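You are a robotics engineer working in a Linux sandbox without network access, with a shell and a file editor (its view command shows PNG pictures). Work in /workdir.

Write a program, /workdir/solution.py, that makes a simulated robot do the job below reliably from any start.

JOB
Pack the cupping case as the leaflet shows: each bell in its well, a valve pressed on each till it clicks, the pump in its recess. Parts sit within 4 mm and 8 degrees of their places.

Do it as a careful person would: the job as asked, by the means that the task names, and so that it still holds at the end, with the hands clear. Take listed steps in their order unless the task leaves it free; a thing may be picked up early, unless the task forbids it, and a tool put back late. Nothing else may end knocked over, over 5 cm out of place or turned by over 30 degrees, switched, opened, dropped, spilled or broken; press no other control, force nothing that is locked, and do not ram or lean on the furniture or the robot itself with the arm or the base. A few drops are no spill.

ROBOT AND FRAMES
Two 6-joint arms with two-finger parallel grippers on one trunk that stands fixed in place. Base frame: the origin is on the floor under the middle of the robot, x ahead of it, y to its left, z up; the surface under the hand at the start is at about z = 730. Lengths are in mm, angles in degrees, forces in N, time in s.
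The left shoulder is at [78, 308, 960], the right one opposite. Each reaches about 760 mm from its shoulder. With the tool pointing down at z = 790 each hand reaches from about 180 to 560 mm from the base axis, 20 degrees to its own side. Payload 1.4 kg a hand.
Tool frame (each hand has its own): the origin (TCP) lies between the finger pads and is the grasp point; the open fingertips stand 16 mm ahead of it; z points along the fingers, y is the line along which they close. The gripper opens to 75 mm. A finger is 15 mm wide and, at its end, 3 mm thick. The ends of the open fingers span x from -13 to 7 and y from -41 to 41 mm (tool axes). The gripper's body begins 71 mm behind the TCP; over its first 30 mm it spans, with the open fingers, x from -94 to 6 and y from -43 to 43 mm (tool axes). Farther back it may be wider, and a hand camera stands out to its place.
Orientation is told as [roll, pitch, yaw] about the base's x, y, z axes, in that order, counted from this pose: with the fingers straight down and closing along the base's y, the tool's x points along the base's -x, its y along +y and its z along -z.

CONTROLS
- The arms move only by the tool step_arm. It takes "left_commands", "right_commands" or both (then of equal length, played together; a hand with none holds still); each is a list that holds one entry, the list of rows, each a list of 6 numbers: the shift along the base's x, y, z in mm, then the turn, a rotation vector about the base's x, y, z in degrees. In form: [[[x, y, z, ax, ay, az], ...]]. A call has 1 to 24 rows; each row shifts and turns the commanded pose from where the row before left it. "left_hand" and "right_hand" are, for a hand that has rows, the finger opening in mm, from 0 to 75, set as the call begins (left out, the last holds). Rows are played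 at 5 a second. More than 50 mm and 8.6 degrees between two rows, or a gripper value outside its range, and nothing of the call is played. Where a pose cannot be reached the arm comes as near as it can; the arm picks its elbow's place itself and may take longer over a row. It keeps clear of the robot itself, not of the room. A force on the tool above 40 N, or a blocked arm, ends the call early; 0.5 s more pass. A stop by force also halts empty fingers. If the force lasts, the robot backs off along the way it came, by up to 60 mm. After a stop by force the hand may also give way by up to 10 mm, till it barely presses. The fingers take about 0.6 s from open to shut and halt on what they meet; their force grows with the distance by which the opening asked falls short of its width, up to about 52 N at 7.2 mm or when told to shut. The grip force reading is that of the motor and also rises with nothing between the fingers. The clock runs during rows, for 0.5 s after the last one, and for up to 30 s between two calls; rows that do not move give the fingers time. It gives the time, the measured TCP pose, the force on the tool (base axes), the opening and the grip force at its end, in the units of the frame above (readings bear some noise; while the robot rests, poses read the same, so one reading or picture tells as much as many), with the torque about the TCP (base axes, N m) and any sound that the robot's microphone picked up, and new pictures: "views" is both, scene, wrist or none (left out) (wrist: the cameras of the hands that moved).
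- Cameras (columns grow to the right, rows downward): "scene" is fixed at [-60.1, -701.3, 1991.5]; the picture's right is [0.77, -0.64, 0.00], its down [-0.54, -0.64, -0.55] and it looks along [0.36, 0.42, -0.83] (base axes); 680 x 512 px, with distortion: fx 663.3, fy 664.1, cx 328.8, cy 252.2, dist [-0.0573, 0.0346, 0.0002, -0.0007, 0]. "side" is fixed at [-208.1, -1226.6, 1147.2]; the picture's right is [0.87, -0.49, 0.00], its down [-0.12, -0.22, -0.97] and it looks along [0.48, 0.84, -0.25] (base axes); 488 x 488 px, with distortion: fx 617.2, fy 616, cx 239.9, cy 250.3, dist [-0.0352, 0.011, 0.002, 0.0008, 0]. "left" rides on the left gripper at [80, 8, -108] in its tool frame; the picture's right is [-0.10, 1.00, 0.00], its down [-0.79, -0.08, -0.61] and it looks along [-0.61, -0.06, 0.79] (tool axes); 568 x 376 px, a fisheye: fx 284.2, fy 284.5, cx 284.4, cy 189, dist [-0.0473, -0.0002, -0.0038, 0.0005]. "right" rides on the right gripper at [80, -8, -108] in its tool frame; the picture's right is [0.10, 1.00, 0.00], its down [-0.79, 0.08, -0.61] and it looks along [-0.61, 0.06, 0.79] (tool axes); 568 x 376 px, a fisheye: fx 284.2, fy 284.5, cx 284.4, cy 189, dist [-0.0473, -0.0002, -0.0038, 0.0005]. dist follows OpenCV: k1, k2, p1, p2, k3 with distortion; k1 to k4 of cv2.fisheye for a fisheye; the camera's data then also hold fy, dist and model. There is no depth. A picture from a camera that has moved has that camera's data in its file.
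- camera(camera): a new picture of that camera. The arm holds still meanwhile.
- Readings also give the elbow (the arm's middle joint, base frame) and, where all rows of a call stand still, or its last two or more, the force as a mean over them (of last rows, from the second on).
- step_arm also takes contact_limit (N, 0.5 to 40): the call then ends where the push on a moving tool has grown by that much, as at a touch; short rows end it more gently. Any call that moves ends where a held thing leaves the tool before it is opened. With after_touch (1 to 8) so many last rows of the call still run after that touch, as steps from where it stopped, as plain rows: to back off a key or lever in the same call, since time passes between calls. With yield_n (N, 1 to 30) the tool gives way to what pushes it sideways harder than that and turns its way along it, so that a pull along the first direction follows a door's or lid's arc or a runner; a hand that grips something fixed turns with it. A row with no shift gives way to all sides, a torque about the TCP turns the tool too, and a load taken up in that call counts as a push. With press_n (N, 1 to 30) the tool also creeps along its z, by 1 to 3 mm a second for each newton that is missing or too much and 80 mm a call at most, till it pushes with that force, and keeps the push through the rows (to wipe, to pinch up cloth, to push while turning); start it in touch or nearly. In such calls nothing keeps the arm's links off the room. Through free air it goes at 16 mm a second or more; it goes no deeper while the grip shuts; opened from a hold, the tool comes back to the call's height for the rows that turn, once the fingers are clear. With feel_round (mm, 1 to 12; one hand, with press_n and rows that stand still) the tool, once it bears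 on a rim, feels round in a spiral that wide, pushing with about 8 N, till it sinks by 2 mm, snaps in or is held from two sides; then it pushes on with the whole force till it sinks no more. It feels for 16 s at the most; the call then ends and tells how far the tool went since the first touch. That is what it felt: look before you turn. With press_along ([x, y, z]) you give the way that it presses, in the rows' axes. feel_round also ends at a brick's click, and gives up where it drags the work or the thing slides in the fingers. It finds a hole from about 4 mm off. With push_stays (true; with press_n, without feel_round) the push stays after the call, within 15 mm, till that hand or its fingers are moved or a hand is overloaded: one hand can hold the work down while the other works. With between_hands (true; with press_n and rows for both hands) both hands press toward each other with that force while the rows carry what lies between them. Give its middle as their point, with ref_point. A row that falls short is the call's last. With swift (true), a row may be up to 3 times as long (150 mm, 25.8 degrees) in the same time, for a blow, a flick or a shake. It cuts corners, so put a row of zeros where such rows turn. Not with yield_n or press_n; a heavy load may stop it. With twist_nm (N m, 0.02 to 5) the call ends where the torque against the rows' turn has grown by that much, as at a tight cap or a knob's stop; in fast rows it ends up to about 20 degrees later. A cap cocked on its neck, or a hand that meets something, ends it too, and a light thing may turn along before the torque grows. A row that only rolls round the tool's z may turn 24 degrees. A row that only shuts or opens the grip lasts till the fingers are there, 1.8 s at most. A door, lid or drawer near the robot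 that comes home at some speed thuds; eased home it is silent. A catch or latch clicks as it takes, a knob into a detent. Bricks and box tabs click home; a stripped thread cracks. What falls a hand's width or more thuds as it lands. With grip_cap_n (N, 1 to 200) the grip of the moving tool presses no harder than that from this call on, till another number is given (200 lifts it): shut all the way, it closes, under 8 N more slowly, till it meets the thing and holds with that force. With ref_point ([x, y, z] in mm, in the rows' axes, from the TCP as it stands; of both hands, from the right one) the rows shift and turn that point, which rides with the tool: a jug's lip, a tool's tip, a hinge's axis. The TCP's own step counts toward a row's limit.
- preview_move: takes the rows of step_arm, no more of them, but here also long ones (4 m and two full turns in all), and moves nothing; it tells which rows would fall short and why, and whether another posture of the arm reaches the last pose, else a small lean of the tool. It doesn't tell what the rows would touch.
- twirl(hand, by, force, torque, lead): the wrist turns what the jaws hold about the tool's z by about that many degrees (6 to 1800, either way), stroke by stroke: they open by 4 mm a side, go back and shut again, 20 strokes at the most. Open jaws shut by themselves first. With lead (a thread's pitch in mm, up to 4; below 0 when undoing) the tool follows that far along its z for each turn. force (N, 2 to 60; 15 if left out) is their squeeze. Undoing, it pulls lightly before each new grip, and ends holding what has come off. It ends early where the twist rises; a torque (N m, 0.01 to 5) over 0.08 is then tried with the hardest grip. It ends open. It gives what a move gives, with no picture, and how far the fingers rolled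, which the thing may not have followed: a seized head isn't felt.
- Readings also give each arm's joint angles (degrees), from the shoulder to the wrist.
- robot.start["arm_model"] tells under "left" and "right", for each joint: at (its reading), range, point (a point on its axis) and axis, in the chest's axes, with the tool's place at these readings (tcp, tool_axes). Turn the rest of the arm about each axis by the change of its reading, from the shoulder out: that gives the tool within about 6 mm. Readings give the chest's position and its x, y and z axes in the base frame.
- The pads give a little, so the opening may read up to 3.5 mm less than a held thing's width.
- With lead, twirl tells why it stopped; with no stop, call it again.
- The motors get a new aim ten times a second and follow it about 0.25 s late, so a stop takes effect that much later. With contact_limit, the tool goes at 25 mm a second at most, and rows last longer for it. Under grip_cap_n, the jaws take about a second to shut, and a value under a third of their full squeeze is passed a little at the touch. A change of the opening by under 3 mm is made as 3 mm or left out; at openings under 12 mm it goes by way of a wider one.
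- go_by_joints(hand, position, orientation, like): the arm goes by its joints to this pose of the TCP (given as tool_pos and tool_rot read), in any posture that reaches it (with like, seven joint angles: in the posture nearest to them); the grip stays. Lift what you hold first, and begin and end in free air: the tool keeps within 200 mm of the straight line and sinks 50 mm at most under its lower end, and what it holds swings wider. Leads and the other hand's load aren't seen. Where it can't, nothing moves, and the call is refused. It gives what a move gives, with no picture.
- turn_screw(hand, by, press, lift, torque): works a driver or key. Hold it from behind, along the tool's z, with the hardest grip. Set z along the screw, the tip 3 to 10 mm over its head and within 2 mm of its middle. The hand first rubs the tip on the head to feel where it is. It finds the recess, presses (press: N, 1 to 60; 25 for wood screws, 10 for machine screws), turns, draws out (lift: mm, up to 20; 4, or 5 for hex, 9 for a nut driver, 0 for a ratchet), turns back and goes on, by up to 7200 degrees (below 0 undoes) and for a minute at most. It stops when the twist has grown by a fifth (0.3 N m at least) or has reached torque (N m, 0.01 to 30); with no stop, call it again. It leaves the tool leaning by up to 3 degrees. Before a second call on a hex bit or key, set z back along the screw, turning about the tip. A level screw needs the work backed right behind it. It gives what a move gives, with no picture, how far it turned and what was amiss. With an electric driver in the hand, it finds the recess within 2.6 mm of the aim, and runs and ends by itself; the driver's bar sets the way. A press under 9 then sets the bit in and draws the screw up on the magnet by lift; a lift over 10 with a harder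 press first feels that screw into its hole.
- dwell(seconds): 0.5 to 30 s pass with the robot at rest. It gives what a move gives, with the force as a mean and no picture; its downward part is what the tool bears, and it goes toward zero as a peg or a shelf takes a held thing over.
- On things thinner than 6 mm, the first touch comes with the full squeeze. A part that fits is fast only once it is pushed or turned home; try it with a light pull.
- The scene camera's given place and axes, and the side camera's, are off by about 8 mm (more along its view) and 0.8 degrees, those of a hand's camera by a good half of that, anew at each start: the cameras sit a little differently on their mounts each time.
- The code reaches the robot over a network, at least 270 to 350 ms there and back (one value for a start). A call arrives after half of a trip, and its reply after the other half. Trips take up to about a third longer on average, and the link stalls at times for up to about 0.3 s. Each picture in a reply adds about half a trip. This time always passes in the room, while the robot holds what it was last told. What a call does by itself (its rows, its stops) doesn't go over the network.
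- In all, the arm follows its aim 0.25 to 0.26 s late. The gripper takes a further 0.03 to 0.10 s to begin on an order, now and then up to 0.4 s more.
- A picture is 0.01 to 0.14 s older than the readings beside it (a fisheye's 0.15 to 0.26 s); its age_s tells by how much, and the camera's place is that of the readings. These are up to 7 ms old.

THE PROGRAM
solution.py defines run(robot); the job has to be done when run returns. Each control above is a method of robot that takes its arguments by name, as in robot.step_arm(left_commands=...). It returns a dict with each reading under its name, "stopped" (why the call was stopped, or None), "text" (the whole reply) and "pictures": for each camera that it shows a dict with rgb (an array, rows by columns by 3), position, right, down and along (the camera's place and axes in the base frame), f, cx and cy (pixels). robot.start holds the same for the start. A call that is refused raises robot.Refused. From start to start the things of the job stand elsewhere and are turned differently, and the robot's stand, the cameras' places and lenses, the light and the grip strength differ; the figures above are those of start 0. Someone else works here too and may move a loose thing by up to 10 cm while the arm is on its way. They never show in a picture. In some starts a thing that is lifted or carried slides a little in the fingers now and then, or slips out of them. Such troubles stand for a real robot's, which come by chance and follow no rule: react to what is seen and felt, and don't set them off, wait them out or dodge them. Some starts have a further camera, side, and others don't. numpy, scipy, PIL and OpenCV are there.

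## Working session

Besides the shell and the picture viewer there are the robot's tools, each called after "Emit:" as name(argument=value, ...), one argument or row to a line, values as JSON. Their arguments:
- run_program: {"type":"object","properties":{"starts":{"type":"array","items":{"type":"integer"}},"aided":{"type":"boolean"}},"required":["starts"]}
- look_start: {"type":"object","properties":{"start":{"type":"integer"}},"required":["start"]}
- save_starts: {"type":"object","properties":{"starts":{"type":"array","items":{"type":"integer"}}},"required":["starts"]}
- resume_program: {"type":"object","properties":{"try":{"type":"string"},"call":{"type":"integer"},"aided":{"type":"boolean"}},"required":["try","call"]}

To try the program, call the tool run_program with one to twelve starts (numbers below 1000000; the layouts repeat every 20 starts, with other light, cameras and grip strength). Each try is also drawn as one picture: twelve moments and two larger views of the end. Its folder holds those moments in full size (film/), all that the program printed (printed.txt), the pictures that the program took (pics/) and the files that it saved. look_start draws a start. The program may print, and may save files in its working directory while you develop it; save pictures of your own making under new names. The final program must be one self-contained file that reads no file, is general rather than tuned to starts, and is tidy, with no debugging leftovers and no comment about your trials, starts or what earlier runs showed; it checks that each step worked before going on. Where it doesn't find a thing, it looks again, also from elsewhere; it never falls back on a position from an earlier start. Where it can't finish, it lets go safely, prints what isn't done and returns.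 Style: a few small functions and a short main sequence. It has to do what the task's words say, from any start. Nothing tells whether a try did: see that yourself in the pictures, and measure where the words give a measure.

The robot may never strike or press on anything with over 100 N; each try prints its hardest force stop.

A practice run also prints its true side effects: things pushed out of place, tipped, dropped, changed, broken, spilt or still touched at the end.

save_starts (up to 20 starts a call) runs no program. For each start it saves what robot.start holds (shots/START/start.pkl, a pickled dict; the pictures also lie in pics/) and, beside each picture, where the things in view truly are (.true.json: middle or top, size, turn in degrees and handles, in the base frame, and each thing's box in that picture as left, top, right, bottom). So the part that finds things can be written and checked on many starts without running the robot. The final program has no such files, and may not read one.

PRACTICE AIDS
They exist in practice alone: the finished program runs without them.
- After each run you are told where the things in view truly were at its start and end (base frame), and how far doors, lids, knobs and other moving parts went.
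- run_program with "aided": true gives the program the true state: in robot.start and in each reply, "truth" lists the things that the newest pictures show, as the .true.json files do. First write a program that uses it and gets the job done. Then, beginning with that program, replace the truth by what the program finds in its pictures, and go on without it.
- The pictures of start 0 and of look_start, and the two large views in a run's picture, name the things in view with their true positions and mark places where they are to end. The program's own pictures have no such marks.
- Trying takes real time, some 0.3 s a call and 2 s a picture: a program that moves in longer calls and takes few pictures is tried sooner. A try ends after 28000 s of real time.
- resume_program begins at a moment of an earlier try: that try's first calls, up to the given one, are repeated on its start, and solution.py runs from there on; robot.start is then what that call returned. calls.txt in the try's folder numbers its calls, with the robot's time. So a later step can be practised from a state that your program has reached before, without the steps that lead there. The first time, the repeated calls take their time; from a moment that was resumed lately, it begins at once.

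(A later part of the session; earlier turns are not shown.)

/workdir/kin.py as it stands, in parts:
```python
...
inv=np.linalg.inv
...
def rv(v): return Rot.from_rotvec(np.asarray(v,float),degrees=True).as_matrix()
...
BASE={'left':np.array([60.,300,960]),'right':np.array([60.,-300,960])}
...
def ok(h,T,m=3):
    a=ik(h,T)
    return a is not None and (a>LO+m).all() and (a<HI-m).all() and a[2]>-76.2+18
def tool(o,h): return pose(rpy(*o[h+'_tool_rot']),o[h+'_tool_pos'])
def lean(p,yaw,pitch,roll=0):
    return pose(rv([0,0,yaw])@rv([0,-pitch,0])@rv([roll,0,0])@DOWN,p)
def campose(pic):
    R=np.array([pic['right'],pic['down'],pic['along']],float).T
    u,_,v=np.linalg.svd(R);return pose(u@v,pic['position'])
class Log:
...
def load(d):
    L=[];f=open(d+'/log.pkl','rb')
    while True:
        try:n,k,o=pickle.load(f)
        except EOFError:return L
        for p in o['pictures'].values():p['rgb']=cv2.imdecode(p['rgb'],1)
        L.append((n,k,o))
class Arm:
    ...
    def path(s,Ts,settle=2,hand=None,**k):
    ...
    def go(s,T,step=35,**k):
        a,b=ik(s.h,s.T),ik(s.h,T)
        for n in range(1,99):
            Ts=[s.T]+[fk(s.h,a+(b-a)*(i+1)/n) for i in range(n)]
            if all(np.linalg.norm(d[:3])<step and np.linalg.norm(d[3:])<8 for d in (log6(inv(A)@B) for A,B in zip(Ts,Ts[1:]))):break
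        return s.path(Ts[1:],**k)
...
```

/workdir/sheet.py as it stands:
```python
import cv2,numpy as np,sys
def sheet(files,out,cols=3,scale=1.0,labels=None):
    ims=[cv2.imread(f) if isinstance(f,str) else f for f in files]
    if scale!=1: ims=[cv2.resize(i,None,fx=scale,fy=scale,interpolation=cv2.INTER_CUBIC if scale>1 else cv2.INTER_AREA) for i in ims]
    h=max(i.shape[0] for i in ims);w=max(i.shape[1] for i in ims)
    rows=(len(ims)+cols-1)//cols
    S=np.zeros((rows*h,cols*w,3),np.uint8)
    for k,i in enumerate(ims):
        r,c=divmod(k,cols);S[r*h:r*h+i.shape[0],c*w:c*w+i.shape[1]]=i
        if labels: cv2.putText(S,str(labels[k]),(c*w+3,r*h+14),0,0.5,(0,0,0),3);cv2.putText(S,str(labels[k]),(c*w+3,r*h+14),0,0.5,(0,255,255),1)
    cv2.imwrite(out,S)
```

```bash
cd /workdir; cat > solution.py <<'E'
import sys; sys.path.insert(0,'/workdir')
from kin import *
def polar(h,az,r,z,l,yaw=0):
    s=1 if h=='right' else -1
    return lean(BASE[h]*[1,1,0]+rv([0,0,s*az])@[r,0,z],s*(az+yaw),l)
def run(robot):
    robot=Log(robot)
    tr=robot.start['truth']
    c=np.array([t for t in tr if t['name']=='cupping case'][0]['centre'])
    A={h:Arm(robot,h) for h in ('left','right')}
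    for h in A: A[h].go(polar(h,-35,230,960,0))
    rng=np.random.default_rng(1)
    for h in A:
        a=A[h]
        for v in ((-35,230,960,0),(-28,400,950,8),(0,400,950,8),(0,210,960,0),(40,250,960,0),(30,400,950,8)):
            a.go(polar(h,*v),views='wrist')
        b=c-BASE[h];y=np.degrees(np.arctan2(b[1],b[0]));u=rv([0,0,y])
        for dx,dy,z,yaw,l,ro in ((-40,60,860,-50,0,0),(-20,0,850,-80,20,0),(-60,-60,860,-20,25,12),(0,0,850,0,10,-12),(-80,0,850,20,-20,0),(-20,-60,860,50,0,0),(-20,0,850,80,-20,0)):
            for back in range(0,300,10):
                T=lean(np.r_[c[:2],z]+u@[dx-back,dy,0],y+yaw,l,ro)
                if ok(h,T,6):break
            a.go(T,views='wrist')
        th=[t for t in tr if ('bell' in t['name'])==(h=='left') and 'case' not in t['name']]
        for t in th[:7]:
            b=t['centre']-BASE[h];y=np.degrees(np.arctan2(b[1],b[0]))
            for _ in range(200):
                T=lean(t['centre'][:2]+[860 if h=='left' else 830],y+rng.uniform(-90,90),rng.uniform(-25,35))
                if ok(h,T,6):
                    if h=='left' and T[1,3]>robot.start['truth'][0]['centre'][1]+430 or T[0,3]<250: break
                    a.go(T,views='wrist',hand=75 if h=='left' else 35);break
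        a.go(polar(h,-35,230,960,0),hand=75)
E
```

```text
(no output)
```

Emit:
run_program(
  starts=[2,5,8,13,14,17],
  aided=true,
)

```text
start 2: the program ran to its end; ended at 131 s after 44 calls; force stops 0; side effects: none; picture: runs/006_start2/film.png
truly, at the start (base frame, mm): cupping case middle [518.0, -46.0, 744.0], turned 95.0 degrees; medium cupping bell middle [434.0, 289.0, 766.0], turned 43.0 degrees; large cupping bell middle [331.0, 154.0, 766.0], turned 178.0 degrees; large cupping bell middle [550.0, 341.0, 766.0], turned 0.0 degrees; large cupping bell middle [410.0, 171.0, 766.0], turned 87.0 degrees; small cupping bell middle [538.0, 157.0, 766.0], turned 167.0 degrees; small cupping bell middle [313.0, 355.0, 766.0], turned 118.0 degrees; medium cupping bell middle [550.0, 255.0, 766.0], turned 0.0 degrees; medium cupping bell middle [474.0, 432.0, 762.0], turned 31.0 degrees; hand pump middle [365.0, -356.0, 750.0], turned 86.0 degrees; cup valve middle [345.0, -95.0, 738.0], turned 110.0 degrees; cup valve middle [553.0, -270.0, 742.0], turned 91.0 degrees; cup valve middle [528.0, -400.0, 742.0], turned 170.0 degrees; cup valve middle [541.0, -468.0, 742.0], turned -23.0 degrees; cup valve middle [306.0, -306.0, 742.0], turned 92.0 degrees; cup valve middle [430.0, -256.0, 742.0], turned -138.0 degrees
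truly, at the end (base frame, mm): cupping case middle [518.0, -46.0, 744.0], turned 95.0 degrees; medium cupping bell middle [434.0, 289.0, 766.0], turned 43.0 degrees; large cupping bell middle [331.0, 154.0, 766.0], turned 178.0 degrees; large cupping bell middle [550.0, 341.0, 766.0], turned 0.0 degrees; large cupping bell middle [410.0, 171.0, 766.0], turned 87.0 degrees; small cupping bell middle [538.0, 157.0, 766.0], turned 167.0 degrees; small cupping bell middle [313.0, 355.0, 766.0], turned 118.0 degrees; medium cupping bell middle [550.0, 255.0, 766.0], turned 0.0 degrees; medium cupping bell middle [474.0, 432.0, 762.0], turned 31.0 degrees; hand pump middle [365.0, -356.0, 750.0], turned 86.0 degrees; cup valve middle [345.0, -95.0, 738.0], turned 110.0 degrees; cup valve middle [553.0, -270.0, 742.0], turned 91.0 degrees; cup valve middle [528.0, -400.0, 742.0], turned 170.0 degrees; cup valve middle [541.0, -468.0, 742.0], turned -23.0 degrees; cup valve middle [306.0, -306.0, 742.0], turned 92.0 degrees; cup valve middle [430.0, -256.0, 742.0], turned -138.0 degrees

start 5: the program ran to its end; ended at 116 s after 42 calls; force stops 0; side effects: none; picture: runs/006_start5/film.png
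truly, at the start (base frame, mm): cupping case middle [486.0, -1.0, 744.0], turned -91.0 degrees; medium cupping bell middle [324.0, 481.0, 762.0], turned -106.0 degrees; large cupping bell middle [509.0, 201.0, 766.0], turned -75.0 degrees; large cupping bell middle [566.0, 387.0, 766.0], turned 0.0 degrees; large cupping bell middle [336.0, 369.0, 766.0], turned -169.0 degrees; small cupping bell middle [580.0, 186.0, 766.0], turned -155.0 degrees; small cupping bell middle [487.0, 478.0, 762.0], turned 164.0 degrees; medium cupping bell middle [575.0, 286.0, 766.0], turned 95.0 degrees; medium cupping bell middle [490.0, 388.0, 766.0], turned -165.0 degrees; hand pump middle [356.0, -280.0, 750.0], turned 109.0 degrees; cup valve middle [453.0, -251.0, 742.0], turned 32.0 degrees; cup valve middle [560.0, -275.0, 745.0], turned 0.0 degrees; cup valve middle [560.0, -335.0, 745.0], turned 0.0 degrees; cup valve middle [560.0, -395.0, 745.0], turned 0.0 degrees; cup valve middle [530.0, -218.0, 742.0], turned -176.0 degrees; cup valve middle [511.0, -277.0, 742.0], turned 48.0 degrees
truly, at the end (base frame, mm): cupping case middle [486.0, -1.0, 744.0], turned -91.0 degrees; medium cupping bell middle [324.0, 481.0, 762.0], turned -106.0 degrees; large cupping bell middle [509.0, 201.0, 766.0], turned -75.0 degrees; large cupping bell middle [566.0, 387.0, 766.0], turned 0.0 degrees; large cupping bell middle [336.0, 369.0, 766.0], turned -169.0 degrees; small cupping bell middle [567.0, 227.0, 766.0], turned -155.0 degrees; small cupping bell middle [487.0, 478.0, 762.0], turned 164.0 degrees; medium cupping bell middle [575.0, 286.0, 766.0], turned 95.0 degrees; medium cupping bell middle [490.0, 388.0, 766.0], turned -165.0 degrees; hand pump middle [356.0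, -280.0, 750.0], turned 109.0 degrees; cup valve middle [453.0, -251.0, 742.0], turned 32.0 degrees; cup valve middle [560.0, -275.0, 745.0], turned 0.0 degrees; cup valve middle [560.0, -335.0, 745.0], turned 0.0 degrees; cup valve middle [560.0, -395.0, 745.0], turned 0.0 degrees; cup valve middle [530.0, -218.0, 742.0], turned -176.0 degrees; cup valve middle [511.0, -277.0, 742.0], turned 48.0 degrees

start 8: the program ran to its end; ended at 127 s after 43 calls; force stops 0; side effects: none; picture: runs/006_start8/film.png
truly, at the start (base frame, mm): cupping case middle [538.0, -2.0, 744.0], turned -93.0 degrees; medium cupping bell middle [458.0, 386.0, 766.0], turned -159.0 degrees; large cupping bell middle [515.0, 480.0, 762.0], turned 148.0 degrees; large cupping bell middle [627.0, 378.0, 766.0], turned 161.0 degrees; large cupping bell middle [526.0, 207.0, 766.0], turned -177.0 degrees; small cupping bell middle [643.0, 203.0, 766.0], turned 142.0 degrees; small cupping bell middle [390.0, 292.0, 766.0], turned 113.0 degrees; medium cupping bell middle [620.0, 301.0, 766.0], turned 98.0 degrees; medium cupping bell middle [371.0, 378.0, 766.0], turned -73.0 degrees; hand pump middle [415.0, -306.0, 750.0], turned 86.0 degrees; cup valve middle [559.0, -288.0, 742.0], turned 87.0 degrees; cup valve middle [609.0, -247.0, 742.0], turned 2.0 degrees; cup valve middle [586.0, -325.0, 742.0], turned -149.0 degrees; cup valve middle [593.0, -366.0, 742.0], turned -148.0 degrees; cup valve middle [359.0, -108.0, 738.0], turned -90.0 degrees; cup valve middle [553.0, -253.0, 742.0], turned 18.0 degrees
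truly, at the end (base frame, mm): cupping case middle [538.0, -2.0, 744.0], turned -93.0 degrees; medium cupping bell middle [458.0, 386.0, 766.0], turned -159.0 degrees; large cupping bell middle [515.0, 480.0, 762.0], turned 148.0 degrees; large cupping bell middle [627.0, 378.0, 766.0], turned 161.0 degrees; large cupping bell middle [526.0, 207.0, 766.0], turned -177.0 degrees; small cupping bell middle [643.0, 203.0, 766.0], turned 142.0 degrees; small cupping bell middle [390.0, 292.0, 766.0], turned 113.0 degrees; medium cupping bell middle [620.0, 301.0, 766.0], turned 98.0 degrees; medium cupping bell middle [371.0, 378.0, 766.0], turned -73.0 degrees; hand pump middle [415.0, -306.0, 750.0], turned 86.0 degrees; cup valve middle [559.0, -288.0, 742.0], turned 87.0 degrees; cup valve middle [609.0, -247.0, 742.0], turned 2.0 degrees; cup valve middle [586.0, -325.0, 742.0], turned -149.0 degrees; cup valve middle [593.0, -366.0, 742.0], turned -148.0 degrees; cup valve middle [359.0, -108.0, 738.0], turned -90.0 degrees; cup valve middle [553.0, -253.0, 742.0], turned 18.0 degrees

start 13: the program ran to its end; ended at 129 s after 44 calls; force stops 0; side effects: none; picture: runs/006_start13/film.png
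truly, at the start (base frame, mm): cupping case middle [511.0, 122.0, 744.0], turned -85.0 degrees; medium cupping bell middle [456.0, 448.0, 766.0], turned 65.0 degrees; large cupping bell middle [368.0, 410.0, 766.0], turned 67.0 degrees; large cupping bell middle [575.0, 507.0, 766.0], turned -165.0 degrees; large cupping bell middle [452.0, 349.0, 766.0], turned 2.0 degrees; small cupping bell middle [555.0, 341.0, 766.0], turned 77.0 degrees; small cupping bell middle [328.0, 489.0, 766.0], turned -71.0 degrees; medium cupping bell middle [558.0, 410.0, 766.0], turned -1.0 degrees; medium cupping bell middle [405.0, 531.0, 766.0], turned -133.0 degrees; hand pump middle [365.0, -206.0, 750.0], turned 86.0 degrees; cup valve middle [444.0, -105.0, 742.0], turned -96.0 degrees; cup valve middle [559.0, -138.0, 742.0], turned 122.0 degrees; cup valve middle [516.0, -300.0, 742.0], turned -145.0 degrees; cup valve middle [553.0, -206.0, 742.0], turned 172.0 degrees; cup valve middle [555.0, -91.0, 742.0], turned 167.0 degrees; cup valve middle [308.0, -160.0, 742.0], turned -57.0 degrees
truly, at the end (base frame, mm): cupping case middle [511.0, 122.0, 744.0], turned -85.0 degrees; medium cupping bell middle [456.0, 448.0, 766.0], turned 65.0 degrees; large cupping bell middle [368.0, 410.0, 766.0], turned 67.0 degrees; large cupping bell middle [575.0, 507.0, 766.0], turned -165.0 degrees; large cupping bell middle [452.0, 349.0, 766.0], turned 2.0 degrees; small cupping bell middle [555.0, 341.0, 766.0], turned 77.0 degrees; small cupping bell middle [328.0, 489.0, 766.0], turned -71.0 degrees; medium cupping bell middle [558.0, 410.0, 766.0], turned -1.0 degrees; medium cupping bell middle [405.0, 531.0, 766.0], turned -133.0 degrees; hand pump middle [365.0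, -206.0, 750.0], turned 86.0 degrees; cup valve middle [444.0, -105.0, 742.0], turned -96.0 degrees; cup valve middle [559.0, -138.0, 742.0], turned 122.0 degrees; cup valve middle [516.0, -300.0, 742.0], turned -145.0 degrees; cup valve middle [553.0, -206.0, 742.0], turned 172.0 degrees; cup valve middle [555.0, -91.0, 742.0], turned 167.0 degrees; cup valve middle [308.0, -160.0, 742.0], turned -57.0 degrees

start 14: the program ran to its end; ended at 114 s after 40 calls; force stops 0; side effects: none; picture: runs/006_start14/film.png
truly, at the start (base frame, mm): cupping case middle [386.0, -96.0, 744.0], turned -88.0 degrees; medium cupping bell middle [276.0, 176.0, 766.0], turned 15.0 degrees; large cupping bell middle [389.0, 376.0, 762.0], turned -15.0 degrees; large cupping bell middle [464.0, 289.0, 766.0], turned 79.0 degrees; large cupping bell middle [270.0, 271.0, 766.0], turned 115.0 degrees; small cupping bell middle [491.0, 217.0, 766.0], turned -75.0 degrees; small cupping bell middle [263.0, 382.0, 762.0], turned 11.0 degrees; medium cupping bell middle [433.0, 178.0, 766.0], turned 11.0 degrees; medium cupping bell middle [362.0, 218.0, 766.0], turned -139.0 degrees; hand pump middle [332.0, -318.0, 750.0], turned -178.0 degrees; cup valve middle [205.0, -334.0, 742.0], turned -26.0 degrees; cup valve middle [460.0, -375.0, 745.0], turned 0.0 degrees; cup valve middle [460.0, -435.0, 745.0], turned 0.0 degrees; cup valve middle [470.0, -524.0, 742.0], turned -61.0 degrees; cup valve middle [229.0, -201.0, 738.0], turned 179.0 degrees; cup valve middle [225.0, -139.0, 738.0], turned 66.0 degrees
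truly, at the end (base frame, mm): cupping case middle [386.0, -96.0, 744.0], turned -88.0 degrees; medium cupping bell middle [353.0, 147.0, 766.0], turned 15.0 degrees; large cupping bell middle [389.0, 376.0, 762.0], turned -15.0 degrees; large cupping bell middle [464.0, 289.0, 766.0], turned 79.0 degrees; large cupping bell middle [270.0, 271.0, 766.0], turned 115.0 degrees; small cupping bell middle [491.0, 217.0, 766.0], turned -75.0 degrees; small cupping bell middle [263.0, 382.0, 762.0], turned 11.0 degrees; medium cupping bell middle [433.0, 178.0, 766.0], turned 11.0 degrees; medium cupping bell middle [362.0, 218.0, 766.0], turned -139.0 degrees; hand pump middle [332.0, -318.0, 750.0], turned -178.0 degrees; cup valve middle [205.0, -334.0, 742.0], turned -26.0 degrees; cup valve middle [460.0, -375.0, 745.0], turned 0.0 degrees; cup valve middle [460.0, -435.0, 745.0], turned 0.0 degrees; cup valve middle [470.0, -524.0, 742.0], turned -61.0 degrees; cup valve middle [229.0, -201.0, 738.0], turned 179.0 degrees; cup valve middle [225.0, -139.0, 738.0], turned 66.0 degrees

start 17: the program ran to its end; ended at 125 s after 43 calls; force stops 0; side effects: none; picture: runs/006_start17/film.png
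truly, at the start (base frame, mm): cupping case middle [339.0, -54.0, 744.0], turned -170.0 degrees; medium cupping bell middle [200.0, 420.0, 762.0], turned 4.0 degrees; large cupping bell middle [225.0, 194.0, 766.0], turned 76.0 degrees; large cupping bell middle [450.0, 341.0, 766.0], turned 0.0 degrees; large cupping bell middle [357.0, 267.0, 766.0], turned -33.0 degrees; small cupping bell middle [467.0, 145.0, 766.0], turned -167.0 degrees; small cupping bell middle [412.0, 148.0, 766.0], turned -166.0 degrees; medium cupping bell middle [450.0, 255.0, 766.0], turned 0.0 degrees; medium cupping bell middle [247.0, 288.0, 766.0], turned -91.0 degrees; hand pump middle [280.0, -354.0, 750.0], turned 88.0 degrees; cup valve middle [428.0, -280.0, 742.0], turned -179.0 degrees; cup valve middle [438.0, -327.0, 742.0], turned 29.0 degrees; cup valve middle [443.0, -366.0, 742.0], turned 125.0 degrees; cup valve middle [440.0, -457.0, 742.0], turned -177.0 degrees; cup valve middle [373.0, -325.0, 742.0], turned -174.0 degrees; cup valve middle [395.0, -238.0, 742.0], turned -116.0 degrees
truly, at the end (base frame, mm): cupping case middle [339.0, -54.0, 744.0], turned -170.0 degrees; medium cupping bell middle [200.0, 420.0, 762.0], turned 4.0 degrees; large cupping bell middle [225.0, 194.0, 766.0], turned 76.0 degrees; large cupping bell middle [450.0, 341.0, 766.0], turned 0.0 degrees; large cupping bell middle [357.0, 267.0, 766.0], turned -33.0 degrees; small cupping bell middle [467.0, 145.0, 766.0], turned -167.0 degrees; small cupping bell middle [412.0, 148.0, 766.0], turned -166.0 degrees; medium cupping bell middle [450.0, 255.0, 766.0], turned 0.0 degrees; medium cupping bell middle [247.0, 288.0, 766.0], turned -91.0 degrees; hand pump middle [280.0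, -354.0, 750.0], turned 88.0 degrees; cup valve middle [428.0, -280.0, 742.0], turned -179.0 degrees; cup valve middle [438.0, -327.0, 742.0], turned 29.0 degrees; cup valve middle [443.0, -366.0, 742.0], turned 125.0 degrees; cup valve middle [440.0, -457.0, 742.0], turned -177.0 degrees; cup valve middle [373.0, -325.0, 742.0], turned -174.0 degrees; cup valve middle [395.0, -238.0, 742.0], turned -116.0 degrees
```

```bash
cd /workdir; python3 -c "
from sheet import *
from vis import *
L=load('runs/006_start13');ims=[p['rgb'][...,::-1] for n,k,o in L[1:] for c,p in o['pictures'].items() if c=='left'][:6]
L=load('runs/006_start17');ims+=[p['rgb'][...,::-1] for n,k,o in L[1:] for c,p in o['pictures'].items() if c=='right'][:6]
sheet(ims,'v/a.png',3)
"
```

```text
(no output)
```

View /workdir/v/a.png

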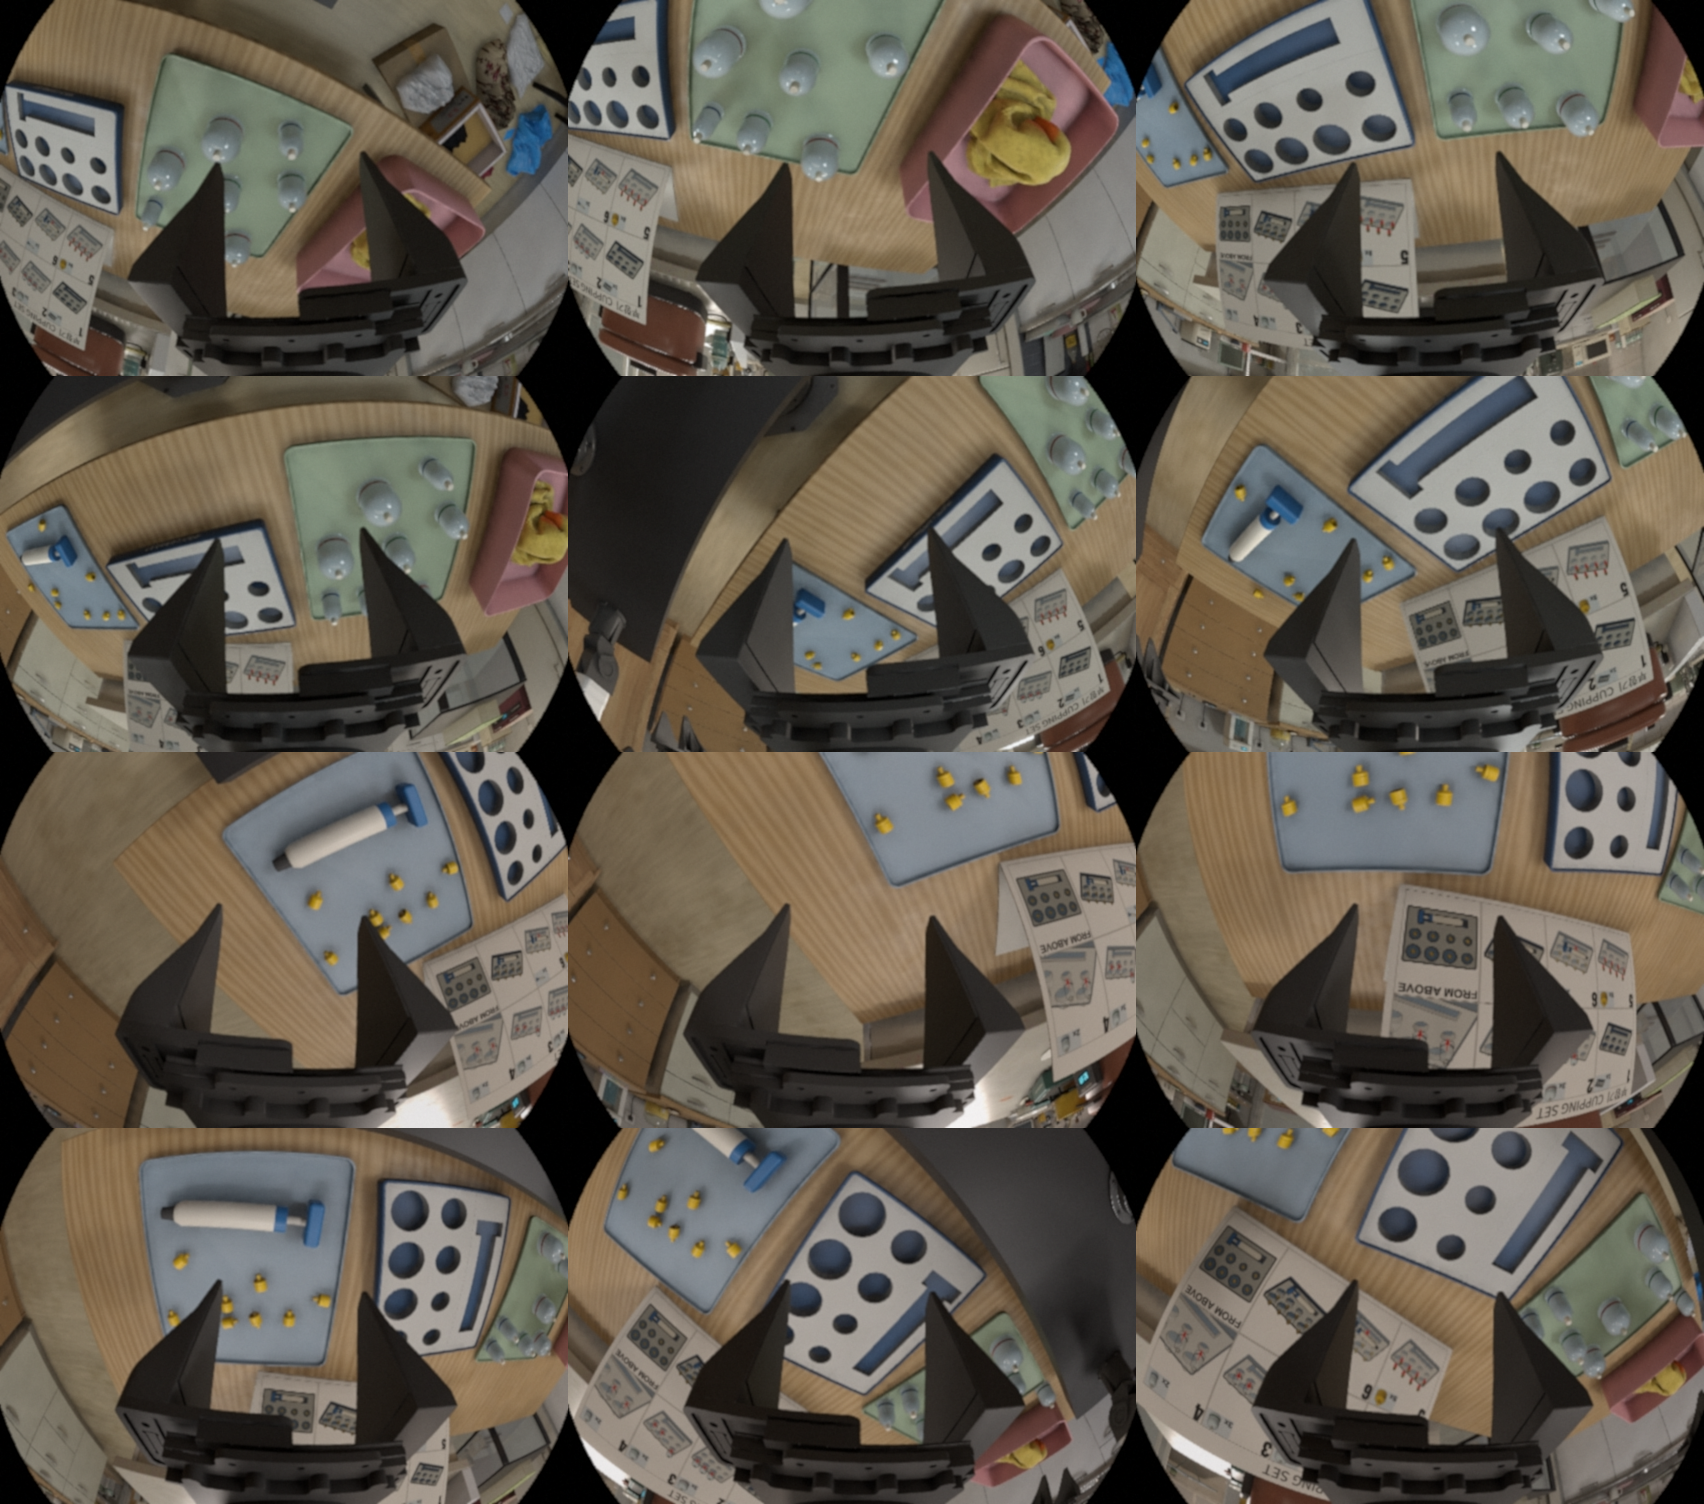

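```bash
mkdir -p /workdir/src; cd /workdir; cat > src/p1.py <<'E'
"""Pack the cupping case: the bells by size, then a valve on each bell, then the pump.

The hand cameras first measure each arm's errors against the case and map the table. Every part is
then looked at again just before it is gripped, in the fingers, and after it has been put down.
Lengths are in mm, angles in degrees, forces in N; poses are 4 x 4 matrices in the base frame.
"""
from collections import namedtuple
from dataclasses import dataclass
from functools import cached_property

import cv2
import numpy as np
from numpy.linalg import inv, norm
from scipy.ndimage import gaussian_filter1d, map_coordinates
from scipy.optimize import least_squares
from scipy.spatial.transform import Rotation

X, Y, Z = np.eye(3)
TABLE, TRAY, FOAM = 730., 734., 756.  # heights of the table, a tray's floor and the case's foam


# ---------------------------------------------------------------- poses

def turn(axis, angle=1.):
    """Rotation matrices for the rotation vectors axis * angle."""
    v = np.asarray(axis, float) * np.asarray(angle, float)[..., None]
    return Rotation.from_rotvec(v.reshape(-1, 3), degrees=True).as_matrix().reshape(v.shape + (3,))


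def pose(R=np.eye(3), p=(0, 0, 0)):
    T = np.zeros(np.broadcast_shapes(np.shape(R)[:-2], np.shape(p)[:-1]) + (4, 4))
    T[..., :3, :3], T[..., :3, 3], T[..., 3, 3] = R, p, 1
    return T


def apply(T, points):
    return np.asarray(points, float) @ np.swapaxes(T[..., :3, :3], -1, -2) + T[..., None, :3, 3]


def moved(T, step):
    """T shifted by step[:3] and, if given, turned about its origin by step[3:], in base axes."""
    step = np.asarray(step, float)
    R = turn(step[..., 3:]) if step.shape[-1] > 3 else np.eye(3)
    return pose(R @ T[..., :3, :3], T[..., :3, 3] + step[..., :3])


def between(A, B):
    """The step that moves A to B."""
    R = B[..., :3, :3] @ np.swapaxes(A[..., :3, :3], -1, -2)
    w = Rotation.from_matrix(R.reshape(-1, 3, 3)).as_rotvec(degrees=True).reshape(R.shape[:-1])
    return np.concatenate([B[..., :3, 3] - A[..., :3, 3], w], -1)


def unit(v):
    return v / (norm(v, axis=-1, keepdims=True) + 1e-12)


def grid(*ranges):
    """All combinations of the ranges, one array for each."""
    return [g.ravel() for g in np.meshgrid(*ranges, indexing='ij')]


def ring(radius, z, n=32):
    return turn(Z, np.arange(n) * 360 / n) @ [radius, 0, z]


def along(corners, spacing):
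    """Points on a polyline, and its direction at each."""
    corners = np.asarray(corners, float)
    legs = np.diff(corners, axis=0)
    counts = np.maximum(1, np.round(norm(legs, axis=1) / spacing)).astype(int)
    leg = np.repeat(np.arange(len(legs)), counts)
    share = np.concatenate([(np.arange(n) + .5) / n for n in counts])
    return corners[leg] + legs[leg] * share[:, None], unit(legs[leg])


# ---------------------------------------------------------------- the arm's geometry

DOWN = np.diag([-1., 1., -1.])  # the tool's axes with the fingers straight down
LINKS = np.array([[0, 0, 0], [20, 0, 0], [0, 0, 264], [245, 0, 60], [0, 0, -74], [0, 0, 0],
                  [-44, 0, -166.3]])
JOINT_AXES = np.array([Z, Y, Y, Y, X, Z, 0 * Z])
JOINT_LOW = np.array([-100, -60, -57, -178, -80, -118])
JOINT_HIGH = np.array([100, 118, 85, -2, 80, 118])
# Likely size of an arm's errors, link by link: shift, turn, then the joint's sag and play.
ERROR_SIZE = np.array([[1.5, 1.5, 1.5, .4, .4, 1, 0, .2], [.7, .5, .7, .15, 3, .15, .15, .05],
                       [.7, .5, .7, .15, 3, .15, .3, .05], [.7, .5, .7, .15, 3, .15, .4, .07],
                       [.5, .5, .7, 2, .15, .15, .4, .07], [.5, .5, .5, .15, .15, 2, 0, .05],
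                       [1, .5, 1, .15, .15, .1, 0, 0]])
NO_ERRORS = np.zeros_like(ERROR_SIZE)


def forward(base, q, errors=NO_ERRORS, play=np.zeros(6)):
    """The tool's pose at joint angles q; play is the way each joint turned last."""
    q = np.array(q, float)
    lean = np.radians(np.cumsum(q[..., 1:4], -1))
    q[..., 1:4] += errors[1:4, 6] * np.stack(
        [7 * np.sin(lean[..., 0]), 5 * np.cos(lean[..., 1]), -2 * np.sin(lean[..., 2])], -1)
    q += errors[:6, 7] * play
    T = pose(p=base)
    for k, link in enumerate(LINKS):
        R = turn(JOINT_AXES[k], q[..., k]) if k < 6 else DOWN
        T = T @ pose(turn(errors[k, 3:6]) @ R, link + errors[k, :3])
    return T


def inverse(base, T):
    """Joint angles for the tool poses T; the elbow is straight where they are too far."""
    M = T[..., :3, :3] @ DOWN
    wrist = T[..., :3, 3] - M @ LINKS[6] - base
    heading = np.arctan2(wrist[..., 1], wrist[..., 0])
    M = turn(Z, -np.degrees(heading)) @ M
    pitch = np.arctan2(M[..., 0, 2], M[..., 2, 2])
    out = norm(wrist[..., :2], axis=-1) - LINKS[1, 0] - LINKS[4, 2] * np.sin(pitch)
    up = wrist[..., 2] - LINKS[4, 2] * np.cos(pitch)
    upper, fore = norm(LINKS[2:4], axis=1)
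    bend = np.arccos(np.clip((out**2 + up**2 - upper**2 - fore**2) / (2 * upper * fore), -1, 1))
    shoulder = np.arctan2(out, up) - np.arctan2(fore * np.sin(bend), upper + fore * np.cos(bend))
    elbow = bend - np.arctan2(LINKS[3, 0], LINKS[3, 2])
    return np.degrees(np.stack([heading, shoulder, elbow, pitch - shoulder - elbow,
                                -np.arcsin(np.clip(M[..., 1, 2], -1, 1)),
                                np.arctan2(M[..., 1, 0], M[..., 1, 1])], -1))


def aim(p, heading, lean=0., roll=0.):
    """Tool pose at p whose fingers lean from straight down toward the heading."""
    return pose(turn(Z, heading) @ turn(-Y, lean) @ turn(X, roll) @ DOWN, p)


# Silhouette of a finger as the hand camera sees it; y counts from the pad's face.
FINGER = np.array([[-50, 2, -34], [-8.2, -.25, 13.6], [4.3, .45, 16.6], [5, 2.7, 15.4],
                   [4.7, 7.6, -11], [4.9, 24.9, -53]])


def both_fingers(points, width):
    side = np.asarray(points, float) + [0, width / 2, 0]
    return side, side[::-1] * [1, -1, 1]
E
cat > src/p2.py <<'E'


# ---------------------------------------------------------------- pictures

class View:
    """A hand camera's picture with the arm's state when it was taken."""

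    def __init__(self, arm, picture):
        self.arm, self.picture = arm, picture
        self.q, self.play, self.width = arm.q, arm.play, arm.width
        self.settle()

    def settle(self):
        """Work out the camera's pose from what is now known of the arm."""
        self.tool = forward(self.arm.base, self.q, self.arm.errors, self.play)
        self.pose = self.tool @ self.arm.mount
        self.__dict__.pop('maps', None)

    def project(self, points):
        camera = self.picture
        p = (points - self.pose[:3, 3]) @ self.pose[:3, :3]
        r = np.hypot(p[..., 0], p[..., 1]) + 1e-9
        angle = np.arctan2(r, p[..., 2])
        bent = angle * np.polyval([*camera['dist'][::-1], 1], np.minimum(angle, 1.3)**2) / r
        return p[..., :2] * bent[..., None] * [camera['f'], camera['fy']] + [camera['cx'], camera['cy']]

    @cached_property
    def clear(self):
        """The pixels that show the room, not the gripper or the lens's rim."""
        camera = self.picture
        rows, columns = np.indices(camera['rgb'].shape[:2])
        hidden = np.uint8(np.hypot(columns - camera['cx'], rows - camera['cy']) > .99 * camera['f'])
        root = [[5, 26, -58], [5, 26, -130], [5, -self.width / 2, -130], [5, -self.width / 2, -56],
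                [-70, 2, -56]]
        for finger in both_fingers(np.vstack([FINGER, root, FINGER[:1]]), self.width):
            outline = self.project(apply(self.tool, along(finger, 2)[0]))
            cv2.fillPoly(hidden, [np.int32(outline.round())], 1)
        return cv2.dilate(hidden, np.ones((3, 3))) == 0

    @cached_property
    def maps(self):
        """Brightness and white-balanced hues; not a number where the room is hidden."""
        rgb = self.picture['rgb'].astype(np.float32)
        r, g, b = np.moveaxis(np.log(rgb / self.arm.white.astype(np.float32) + 12), 2, 0)
        maps = {'light': rgb.mean(2) / 150, 'blue': 3 * (b - r), 'green': 3 * (g - (r + b) / 2),
                'yellow': np.clip(2 - 2 * np.exp(b - g), .75, None)}
        return {name: np.where(self.clear, image, np.nan) for name, image in maps.items()}


def sample(image, pixels):
    return map_coordinates(image, [pixels[..., 1], pixels[..., 0]], order=1, cval=np.nan)


# A stretch of a thing's outline: points and their directions, in the thing's frame. Left of it,
# as the camera sees it, the named map is higher (sign 1), lower (-1) or just different (0).
Edge = namedtuple('Edge', 'points directions map sign')


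def trace(view, T, edge, reach):
    """Search the picture across an edge.

    Returns the points whose edge was found, their pixels' normals and offsets, and how many
    points were in sight.
    """
    points = apply(T, edge.points)
    pixels = view.project(points)
    tangent = unit(view.project(apply(T, edge.points + .3 * edge.directions)) - pixels)
    normals = tangent[:, ::-1] * [1, -1]
    steps = np.arange(-reach - 2, reach + 2.1, .5)
    profile = sample(view.maps[edge.map], pixels[:, None] + normals[:, None] * steps[:, None])
    slope = 2 * gaussian_filter1d(profile, 1.5, order=1, truncate=2.5)
    in_sight = np.isfinite(slope[:, len(steps) // 2])
    slope = np.nan_to_num(slope * edge.sign if edge.sign else abs(slope))
    best = 3 + (slope * (1 - .5 * (steps / (reach + 2))**2))[:, 3:-3].argmax(1)
    rows = np.arange(len(best))
    best += slope[rows[:, None], best[:, None] + [-1, 0, 1]].argmax(1) - 1
    before, peak, after = slope[rows[:, None], best[:, None] + [-1, 0, 1]].T
    found = in_sight & (peak > .05) & (peak >= np.maximum(before, after)) & (before * after > 0)
    offsets = steps[best] + .25 * (before - after) / np.minimum(before - 2 * peak + after, -1e-9)
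    offsets += .23 * edge.sign * (edge.map == 'light')  # gamma shifts an edge toward its dark side
    return points[found], normals[found], offsets[found], in_sight.sum()


Fit = namedtuple('Fit', 'pose spread matched share')


def fit(views, edges, T, sigma, reaches=(6, 4, 2.5, 2)):
    """Refine a thing's pose until edges(eye) lies on the edges in the pictures.

    sigma is how far the pose may be off, for the six parts of a step, or their covariance.
    """
    prior = inv(np.diag(np.square(sigma)) if np.ndim(sigma) == 1 else sigma)
    start, nudges = T, .01 * np.eye(6)
    for reach in reaches:
        slopes, offsets, in_sight = [np.zeros((0, 6))], [np.zeros(0)], 0
        for view in views:
            for edge in edges((inv(T) @ view.pose)[:3, 3]):
                points, normals, found, count = trace(view, T, edge, reach)
                shifts = view.project(apply(moved(T, nudges) @ inv(T), points)) - view.project(points)
                slopes.append(100 * (shifts * normals).sum(2).T)
                offsets.append(found)
                in_sight += count
        slopes, offsets, step = np.vstack(slopes), np.concatenate(offsets), np.zeros(6)
        for scale in np.geomspace(reach, max(.5, reach / 5), 6):
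            weights = 2 / (1 + ((offsets - slopes @ step) / scale)**2)**1.5
            spread = inv(slopes.T * weights @ slopes + prior)
            step = spread @ (slopes.T * weights @ offsets + prior @ between(T, start))
        T = moved(T, step)
    matched = int((abs(offsets - slopes @ step) < .9).sum())
    return Fit(T, spread, matched, matched / max(in_sight, 1))


# ---------------------------------------------------------------- the case

WELLS = [(size, np.array([x, y, 0.])) for size, x, y in [
    ('large', -35, 72), ('large', 35, 72), ('large', 105, 72), ('medium', -105, 72),
    ('medium', 35, 2), ('medium', 105, 2), ('small', -105, 2), ('small', -35, 2)]]
RADII = {'large': 27, 'medium': 22, 'small': 17}  # of the bells' lips
RECESS = np.array([[x, y - 72, 0] for x, y in [
    (-102.1, -17.5), (76.1, -17.5), (76.1, -29.5), (100.5, -29.5), (100.5, 29.5), (76.1, 29.5),
    (76.1, 17.5), (-102.1, 17.5), (-102.1, -17.5)]])
CASE_SIZE = np.array([290, 225])


def case_edges(eye=None):
    """The rims of the wells and of the recess, all darker inside."""
    rims = [(centre + ring(RADII[size] + 1.15, 0), np.cross(Z, ring(1, 0))) for size, centre in WELLS]
    return [Edge(*map(np.vstack, zip(*rims, along(RECESS, 6))), 'light', -1)]


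def fit_case(view, T, rough=False):
    """The case's pose as this picture shows it, or None."""
    sigma = [15, 15, 15, 3, 3, 4] if rough else [4, 4, 2, .5, .5, 1]
    found = fit([view], case_edges, T, sigma, (14, 11, 8, 6, 4, 2.5, 2) if rough else (6, 4, 2.5, 2))
    return found if found.matched > 70 and found.share > .75 else None


def search_case(view):
    """Look for the case all over a picture, by its rims as they would look from above."""
    cell, half = 4, 40
    xs, ys = np.arange(80, 800, cell), np.arange(-500, 500, cell)
    ground = np.stack(np.meshgrid(xs, ys, [FOAM], indexing='ij'), -1)[:, :, 0]
    slopes = np.nan_to_num(np.dstack(np.gradient(sample(view.maps['light'], view.project(ground)))))
    slopes = cv2.GaussianBlur(np.float32(slopes / (norm(slopes, axis=2)[..., None] + .1)), (0, 0), 1)
    rims, guesses = case_edges()[0], []
    for heading in range(0, 360, 4):
        R = turn(Z, heading)
        template = np.zeros((2 * half + 1, 2 * half + 1, 2), np.float32)
        i, j = np.int32(np.round(rims.points @ R.T / cell))[:, :2].T + half
        np.add.at(template, (i, j), (np.cross(rims.directions, Z) @ R.T)[:, :2])
        _, score, _, (j, i) = cv2.minMaxLoc(cv2.matchTemplate(slopes, template, cv2.TM_CCORR))
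        guesses.append((score, pose(R, ground[i + half, j + half])))
    fits = [fit_case(view, T, rough=True) for _, T in sorted(guesses, key=lambda g: -g[0])[:6]]
    return max(filter(None, fits), key=lambda found: found.matched, default=None)


# ---------------------------------------------------------------- calibration

def find_mount(arm, views):
    """Find where the camera sits on the hand from the open fingers' silhouettes."""
    brightest = np.max([view.picture['rgb'] for view in views], 0)
    view = View(arm, dict(views[-1].picture, rgb=brightest))
    view.maps = {'light': np.minimum(brightest.mean(2), 130) / 150}
    edges = [Edge(*along(finger, 3), 'light', 1) for finger in both_fingers(FINGER, arm.width)]
    to_camera = [Edge(apply(inv(arm.mount), edge.points), edge.directions @ arm.mount[:3, :3],
                      *edge[2:]) for edge in edges]
    found = fit([view], lambda eye: to_camera, view.pose, [4, 4, 4, .3, .3, .3],
                (24, 20, 16, 10, 6, 4, 2.5, 2))
    if found.share < .6:
        raise Unfinished(f'the {arm.side} camera does not show its fingers')
    arm.mount = inv(found.pose) @ view.tool @ arm.mount @ inv(inv(view.pose) @ view.tool @ arm.mount)
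    arm.mount = inv(view.tool) @ view.pose @ inv(found.pose) @ view.pose


def calibrate(arms, sightings):
    """Fit the arms' errors so that all sightings agree on one level case; returns its pose."""
    first = sightings[0][1].pose
    first = pose(turn(Z, np.degrees(np.arctan2(first[1, 0], first[0, 0]))), [*first[:2, 3], FOAM])
    noise = np.diag([.5, .5, .5, .1, .1, .1])**2
    groups = [[np.array(column) for column in zip(*[
        (view.q, view.play, inv(view.tool) @ found.pose, inv(np.linalg.cholesky(found.spread + noise)))
        for view, found in sightings if view.arm is arm])] for arm in arms]

    def unpack(x):
        return moved(first, [x[0], x[1], 0, 0, 0, x[2]]), x[3:].reshape(-1, *ERROR_SIZE.shape) * ERROR_SIZE

    def misfit(x):
        case, errors = unpack(x)
        gaps = [weights @ between(case, forward(arm.base, q, error, play) @ seen)[..., None]
                for arm, error, (q, play, seen, weights) in zip(arms, errors, groups)]
        return np.concatenate([x[3:], *[gap.ravel() for gap in gaps]])

    x = least_squares(misfit, np.zeros(3 + len(arms) * ERROR_SIZE.size), loss='soft_l1', f_scale=3,
                      diff_step=1e-4, ftol=1e-3).x
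    case, errors = unpack(x)
    for arm, error in zip(arms, errors):
        arm.errors = error
    return case


class Unfinished(Exception):
    """The job cannot go on."""
E
cat > build.sh <<'E'
cat src/p[0-9].py > main.py
E
sh build.sh; cat > off.py <<'E'
"""offline helpers"""
from main import *
import kin,pickle,glob,os
from sheet import sheet
np.set_printoptions(precision=2,suppress=True,linewidth=170)
class FakeArm:
    def __init__(s,side,o):
        s.side=side;s.base=kin.BASE[side];s.errors=NO_ERRORS;s.play=np.zeros(6);s.white=np.ones(3);s.q=None
        s.mount=inv(kin.tool(o,side))@kin.campose(o['pictures'][side]);s.read(o)
    def read(s,o):
        q=inverse(s.base,kin.tool(o,s.side))
        if s.q is not None:s.play=np.clip(s.play+(q-s.q)/.2,-1,1)
        s.q=q;s.width=o[s.side+'_gripper_width']
def views_of(d):
    L=kin.load(d);A={h:FakeArm(h,L[0][2]) for h in ('left','right')};V=[]
    for i,(n,k,o) in enumerate(L[1:],1):
        for h,a in A.items():
            if h+'_tool_pos' in o: a.read(o)
            if h in o['pictures']:
                v=View(a,o['pictures'][h]);v.truth=o.get('truth');v.i=i;V.append(v)
    return L,A,V
def tpose(t):
    return pose(turn(Z,t['yaw']),t['centre'])
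E
cat > t1.py <<'E'
from off import *
import time
M=pickle.load(open('mount.pkl','rb'))
for d in sorted(glob.glob('runs/006_start*')):
    L,A,V=views_of(d);s=int(d.split('start')[1]);t0=time.time()
    sv={h:[v for v in V if v.arm is a] for h,a in A.items()}
    for h,a in A.items():
        a.width=sv[h][0].width;find_mount(a,sv[h][:6]);print(s,h,between(M[s,h],a.mount))
    for v in V:v.settle();v.__dict__.pop('clear',None)
    S=[]
    for h in A:
        f=[search_case(v) for v in sv[h][:13]]
        print('   ',[x and (x.matched,round(x.share,2)) for x in f]);S+=[(v,x) for v,x in zip(sv[h],f) if x]
    t1=time.time();K=calibrate(list(A.values()),S)
    c=[t for t in L[0][2]['truth'] if t['name']=='cupping case'][0]
    print('   case',between(tpose(c),K),t1-t0,time.time()-t1)
    pickle.dump(({h:(a.mount,a.errors) for h,a in A.items()},K),open(d+'/cal.pkl','wb'))
E
python3 t1.py
```

```text
13 left [-0.23  0.09 -0.3  -0.02  0.39  0.04]
13 right [0.27 1.89 0.34 0.48 0.11 0.54]
    [(332, np.float64(1.0)), (162, np.float64(0.99)), (344, np.float64(1.0)), (173, np.float64(0.97)), (216, np.float64(1.0)), (336, np.float64(1.0)), (296, np.float64(1.0)), (258, np.float64(1.0)), (290, np.float64(1.0)), (307, np.float64(1.0)), (114, np.float64(0.86)), (262, np.float64(0.99)), (287, np.float64(1.0))]
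    [None, None, (325, np.float64(1.0)), (289, np.float64(1.0)), (214, np.float64(0.93)), (221, np.float64(0.99)), (241, np.float64(1.0)), (319, np.float64(1.0)), (316, np.float64(1.0)), (277, np.float64(0.99)), None, (233, np.float64(0.98)), (294, np.float64(1.0))]
   case [ 9.87 -9.66 12.    0.    0.   -0.89] 9.22419261932373 0.8608119487762451
14 left [-0.25  0.11  0.79  0.07  0.32  0.01]
14 right [0.27 1.45 0.27 0.32 0.07 0.45]
    [None, None, None, (332, np.float64(1.0)), None, (298, np.float64(1.0)), (276, np.float64(0.99)), (286, np.float64(1.0)), (273, np.float64(0.99)), (294, np.float64(1.0)), (113, np.float64(0.92)), (279, np.float64(1.0)), (301, np.float64(1.0))]
    [(277, np.float64(1.0)), None, (261, np.float64(1.0)), (260, np.float64(1.0)), (304, np.float64(0.99)), (276, np.float64(1.0)), (268, np.float64(0.99)), (291, np.float64(1.0)), (315, np.float64(1.0)), (278, np.float64(1.0)), (181, np.float64(0.96)), (293, np.float64(1.0)), (260, np.float64(0.99))]
   case [-16.96   1.41  12.     0.     0.    -0.03] 8.874785423278809 1.4210989475250244
17 left [ 0.28 -0.01  0.27 -0.02  0.    0.02]
17 right [ 0.47 -0.18  0.52  0.04 -0.13 -0.13]
    [None, None, (102, np.float64(1.0)), (342, np.float64(1.0)), (255, np.float64(0.98)), (329, np.float64(1.0)), (254, np.float64(0.99)), (285, np.float64(1.0)), (312, np.float64(1.0)), (280, np.float64(1.0)), (179, np.float64(0.94)), (294, np.float64(1.0)), (273, np.float64(1.0))]
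    [(182, np.float64(1.0)), None, (176, np.float64(1.0)), (307, np.float64(0.98)), (297, np.float64(0.99)), (260, np.float64(1.0)), (294, np.float64(1.0)), (272, np.float64(1.0)), (297, np.float64(1.0)), (277, np.float64(1.0)), (182, np.float64(0.94)), (277, np.float64(1.0)), (284, np.float64(0.99))]
   case [-8.27 -4.03 12.    0.    0.   -1.18] 9.291988611221313 1.1033830642700195
2 left [0.02 0.06 0.28 0.04 0.19 0.01]
2 right [ 0.15 -0.12  0.39 -0.05  0.08 -0.05]
    [None, None, (328, np.float64(1.0)), (261, np.float64(0.99)), (285, np.float64(1.0)), (298, np.float64(1.0)), (291, np.float64(1.0)), (274, np.float64(0.99)), (275, np.float64(1.0)), (307, np.float64(1.0)), None, (274, np.float64(1.0)), (291, np.float64(1.0))]
    [(240, np.float64(0.99)), None, (342, np.float64(1.0)), (141, np.float64(0.97)), (218, np.float64(1.0)), (331, np.float64(1.0)), (283, np.float64(1.0)), (276, np.float64(1.0)), (315, np.float64(1.0)), (284, np.float64(1.0)), (82, np.float64(0.84)), (289, np.float64(1.0)), (282, np.float64(0.99))]
   case [-1.78 -6.51 12.    0.    0.   -1.31] 10.139831781387329 0.5791068077087402
5 left [0.15 0.11 0.6  0.02 0.09 0.04]
5 right [0.24 0.26 0.47 0.05 0.09 0.09]
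    [(211, np.float64(0.99)), None, (344, np.float64(1.0)), (147, np.float64(0.99)), (200, np.float64(0.94)), (307, np.float64(0.98)), (276, np.float64(1.0)), (262, np.float64(1.0)), (301, np.float64(1.0)), (298, np.float64(0.99)), None, (259, np.float64(1.0)), (293, np.float64(1.0))]
    [None, None, (335, np.float64(1.0)), (219, np.float64(1.0)), (256, np.float64(1.0)), (315, np.float64(0.99)), (271, np.float64(1.0)), (306, np.float64(1.0)), (322, np.float64(1.0)), (296, np.float64(1.0)), None, (287, np.float64(0.99)), (275, np.float64(0.99))]
   case [-4.2   5.41 12.    0.    0.    0.74] 10.267109394073486 1.3924472332000732
8 left [-0.45  0.85  0.61  0.18  0.31  0.28]
8 right [ 0.33  0.62  0.88  0.08 -0.03  0.21]
    [(201, np.float64(1.0)), None, (344, np.float64(1.0)), (142, np.float64(1.0)), None, (279, np.float64(1.0)), (268, np.float64(0.96)), (255, np.float64(1.0)), (308, np.float64(1.0)), (309, np.float64(1.0)), None, (248, np.float64(0.96)), (261, np.float64(0.98))]
    [None, None, (344, np.float64(1.0)), (173, np.float64(1.0)), (195, np.float64(0.96)), (316, np.float64(1.0)), (261, np.float64(1.0)), (318, np.float64(1.0)), (326, np.float64(1.0)), (290, np.float64(1.0)), None, (267, np.float64(1.0)), (272, np.float64(0.97))]
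   case [ 0.45 -1.41 12.    0.    0.    0.35] 9.924538612365723 0.9216892719268799
```

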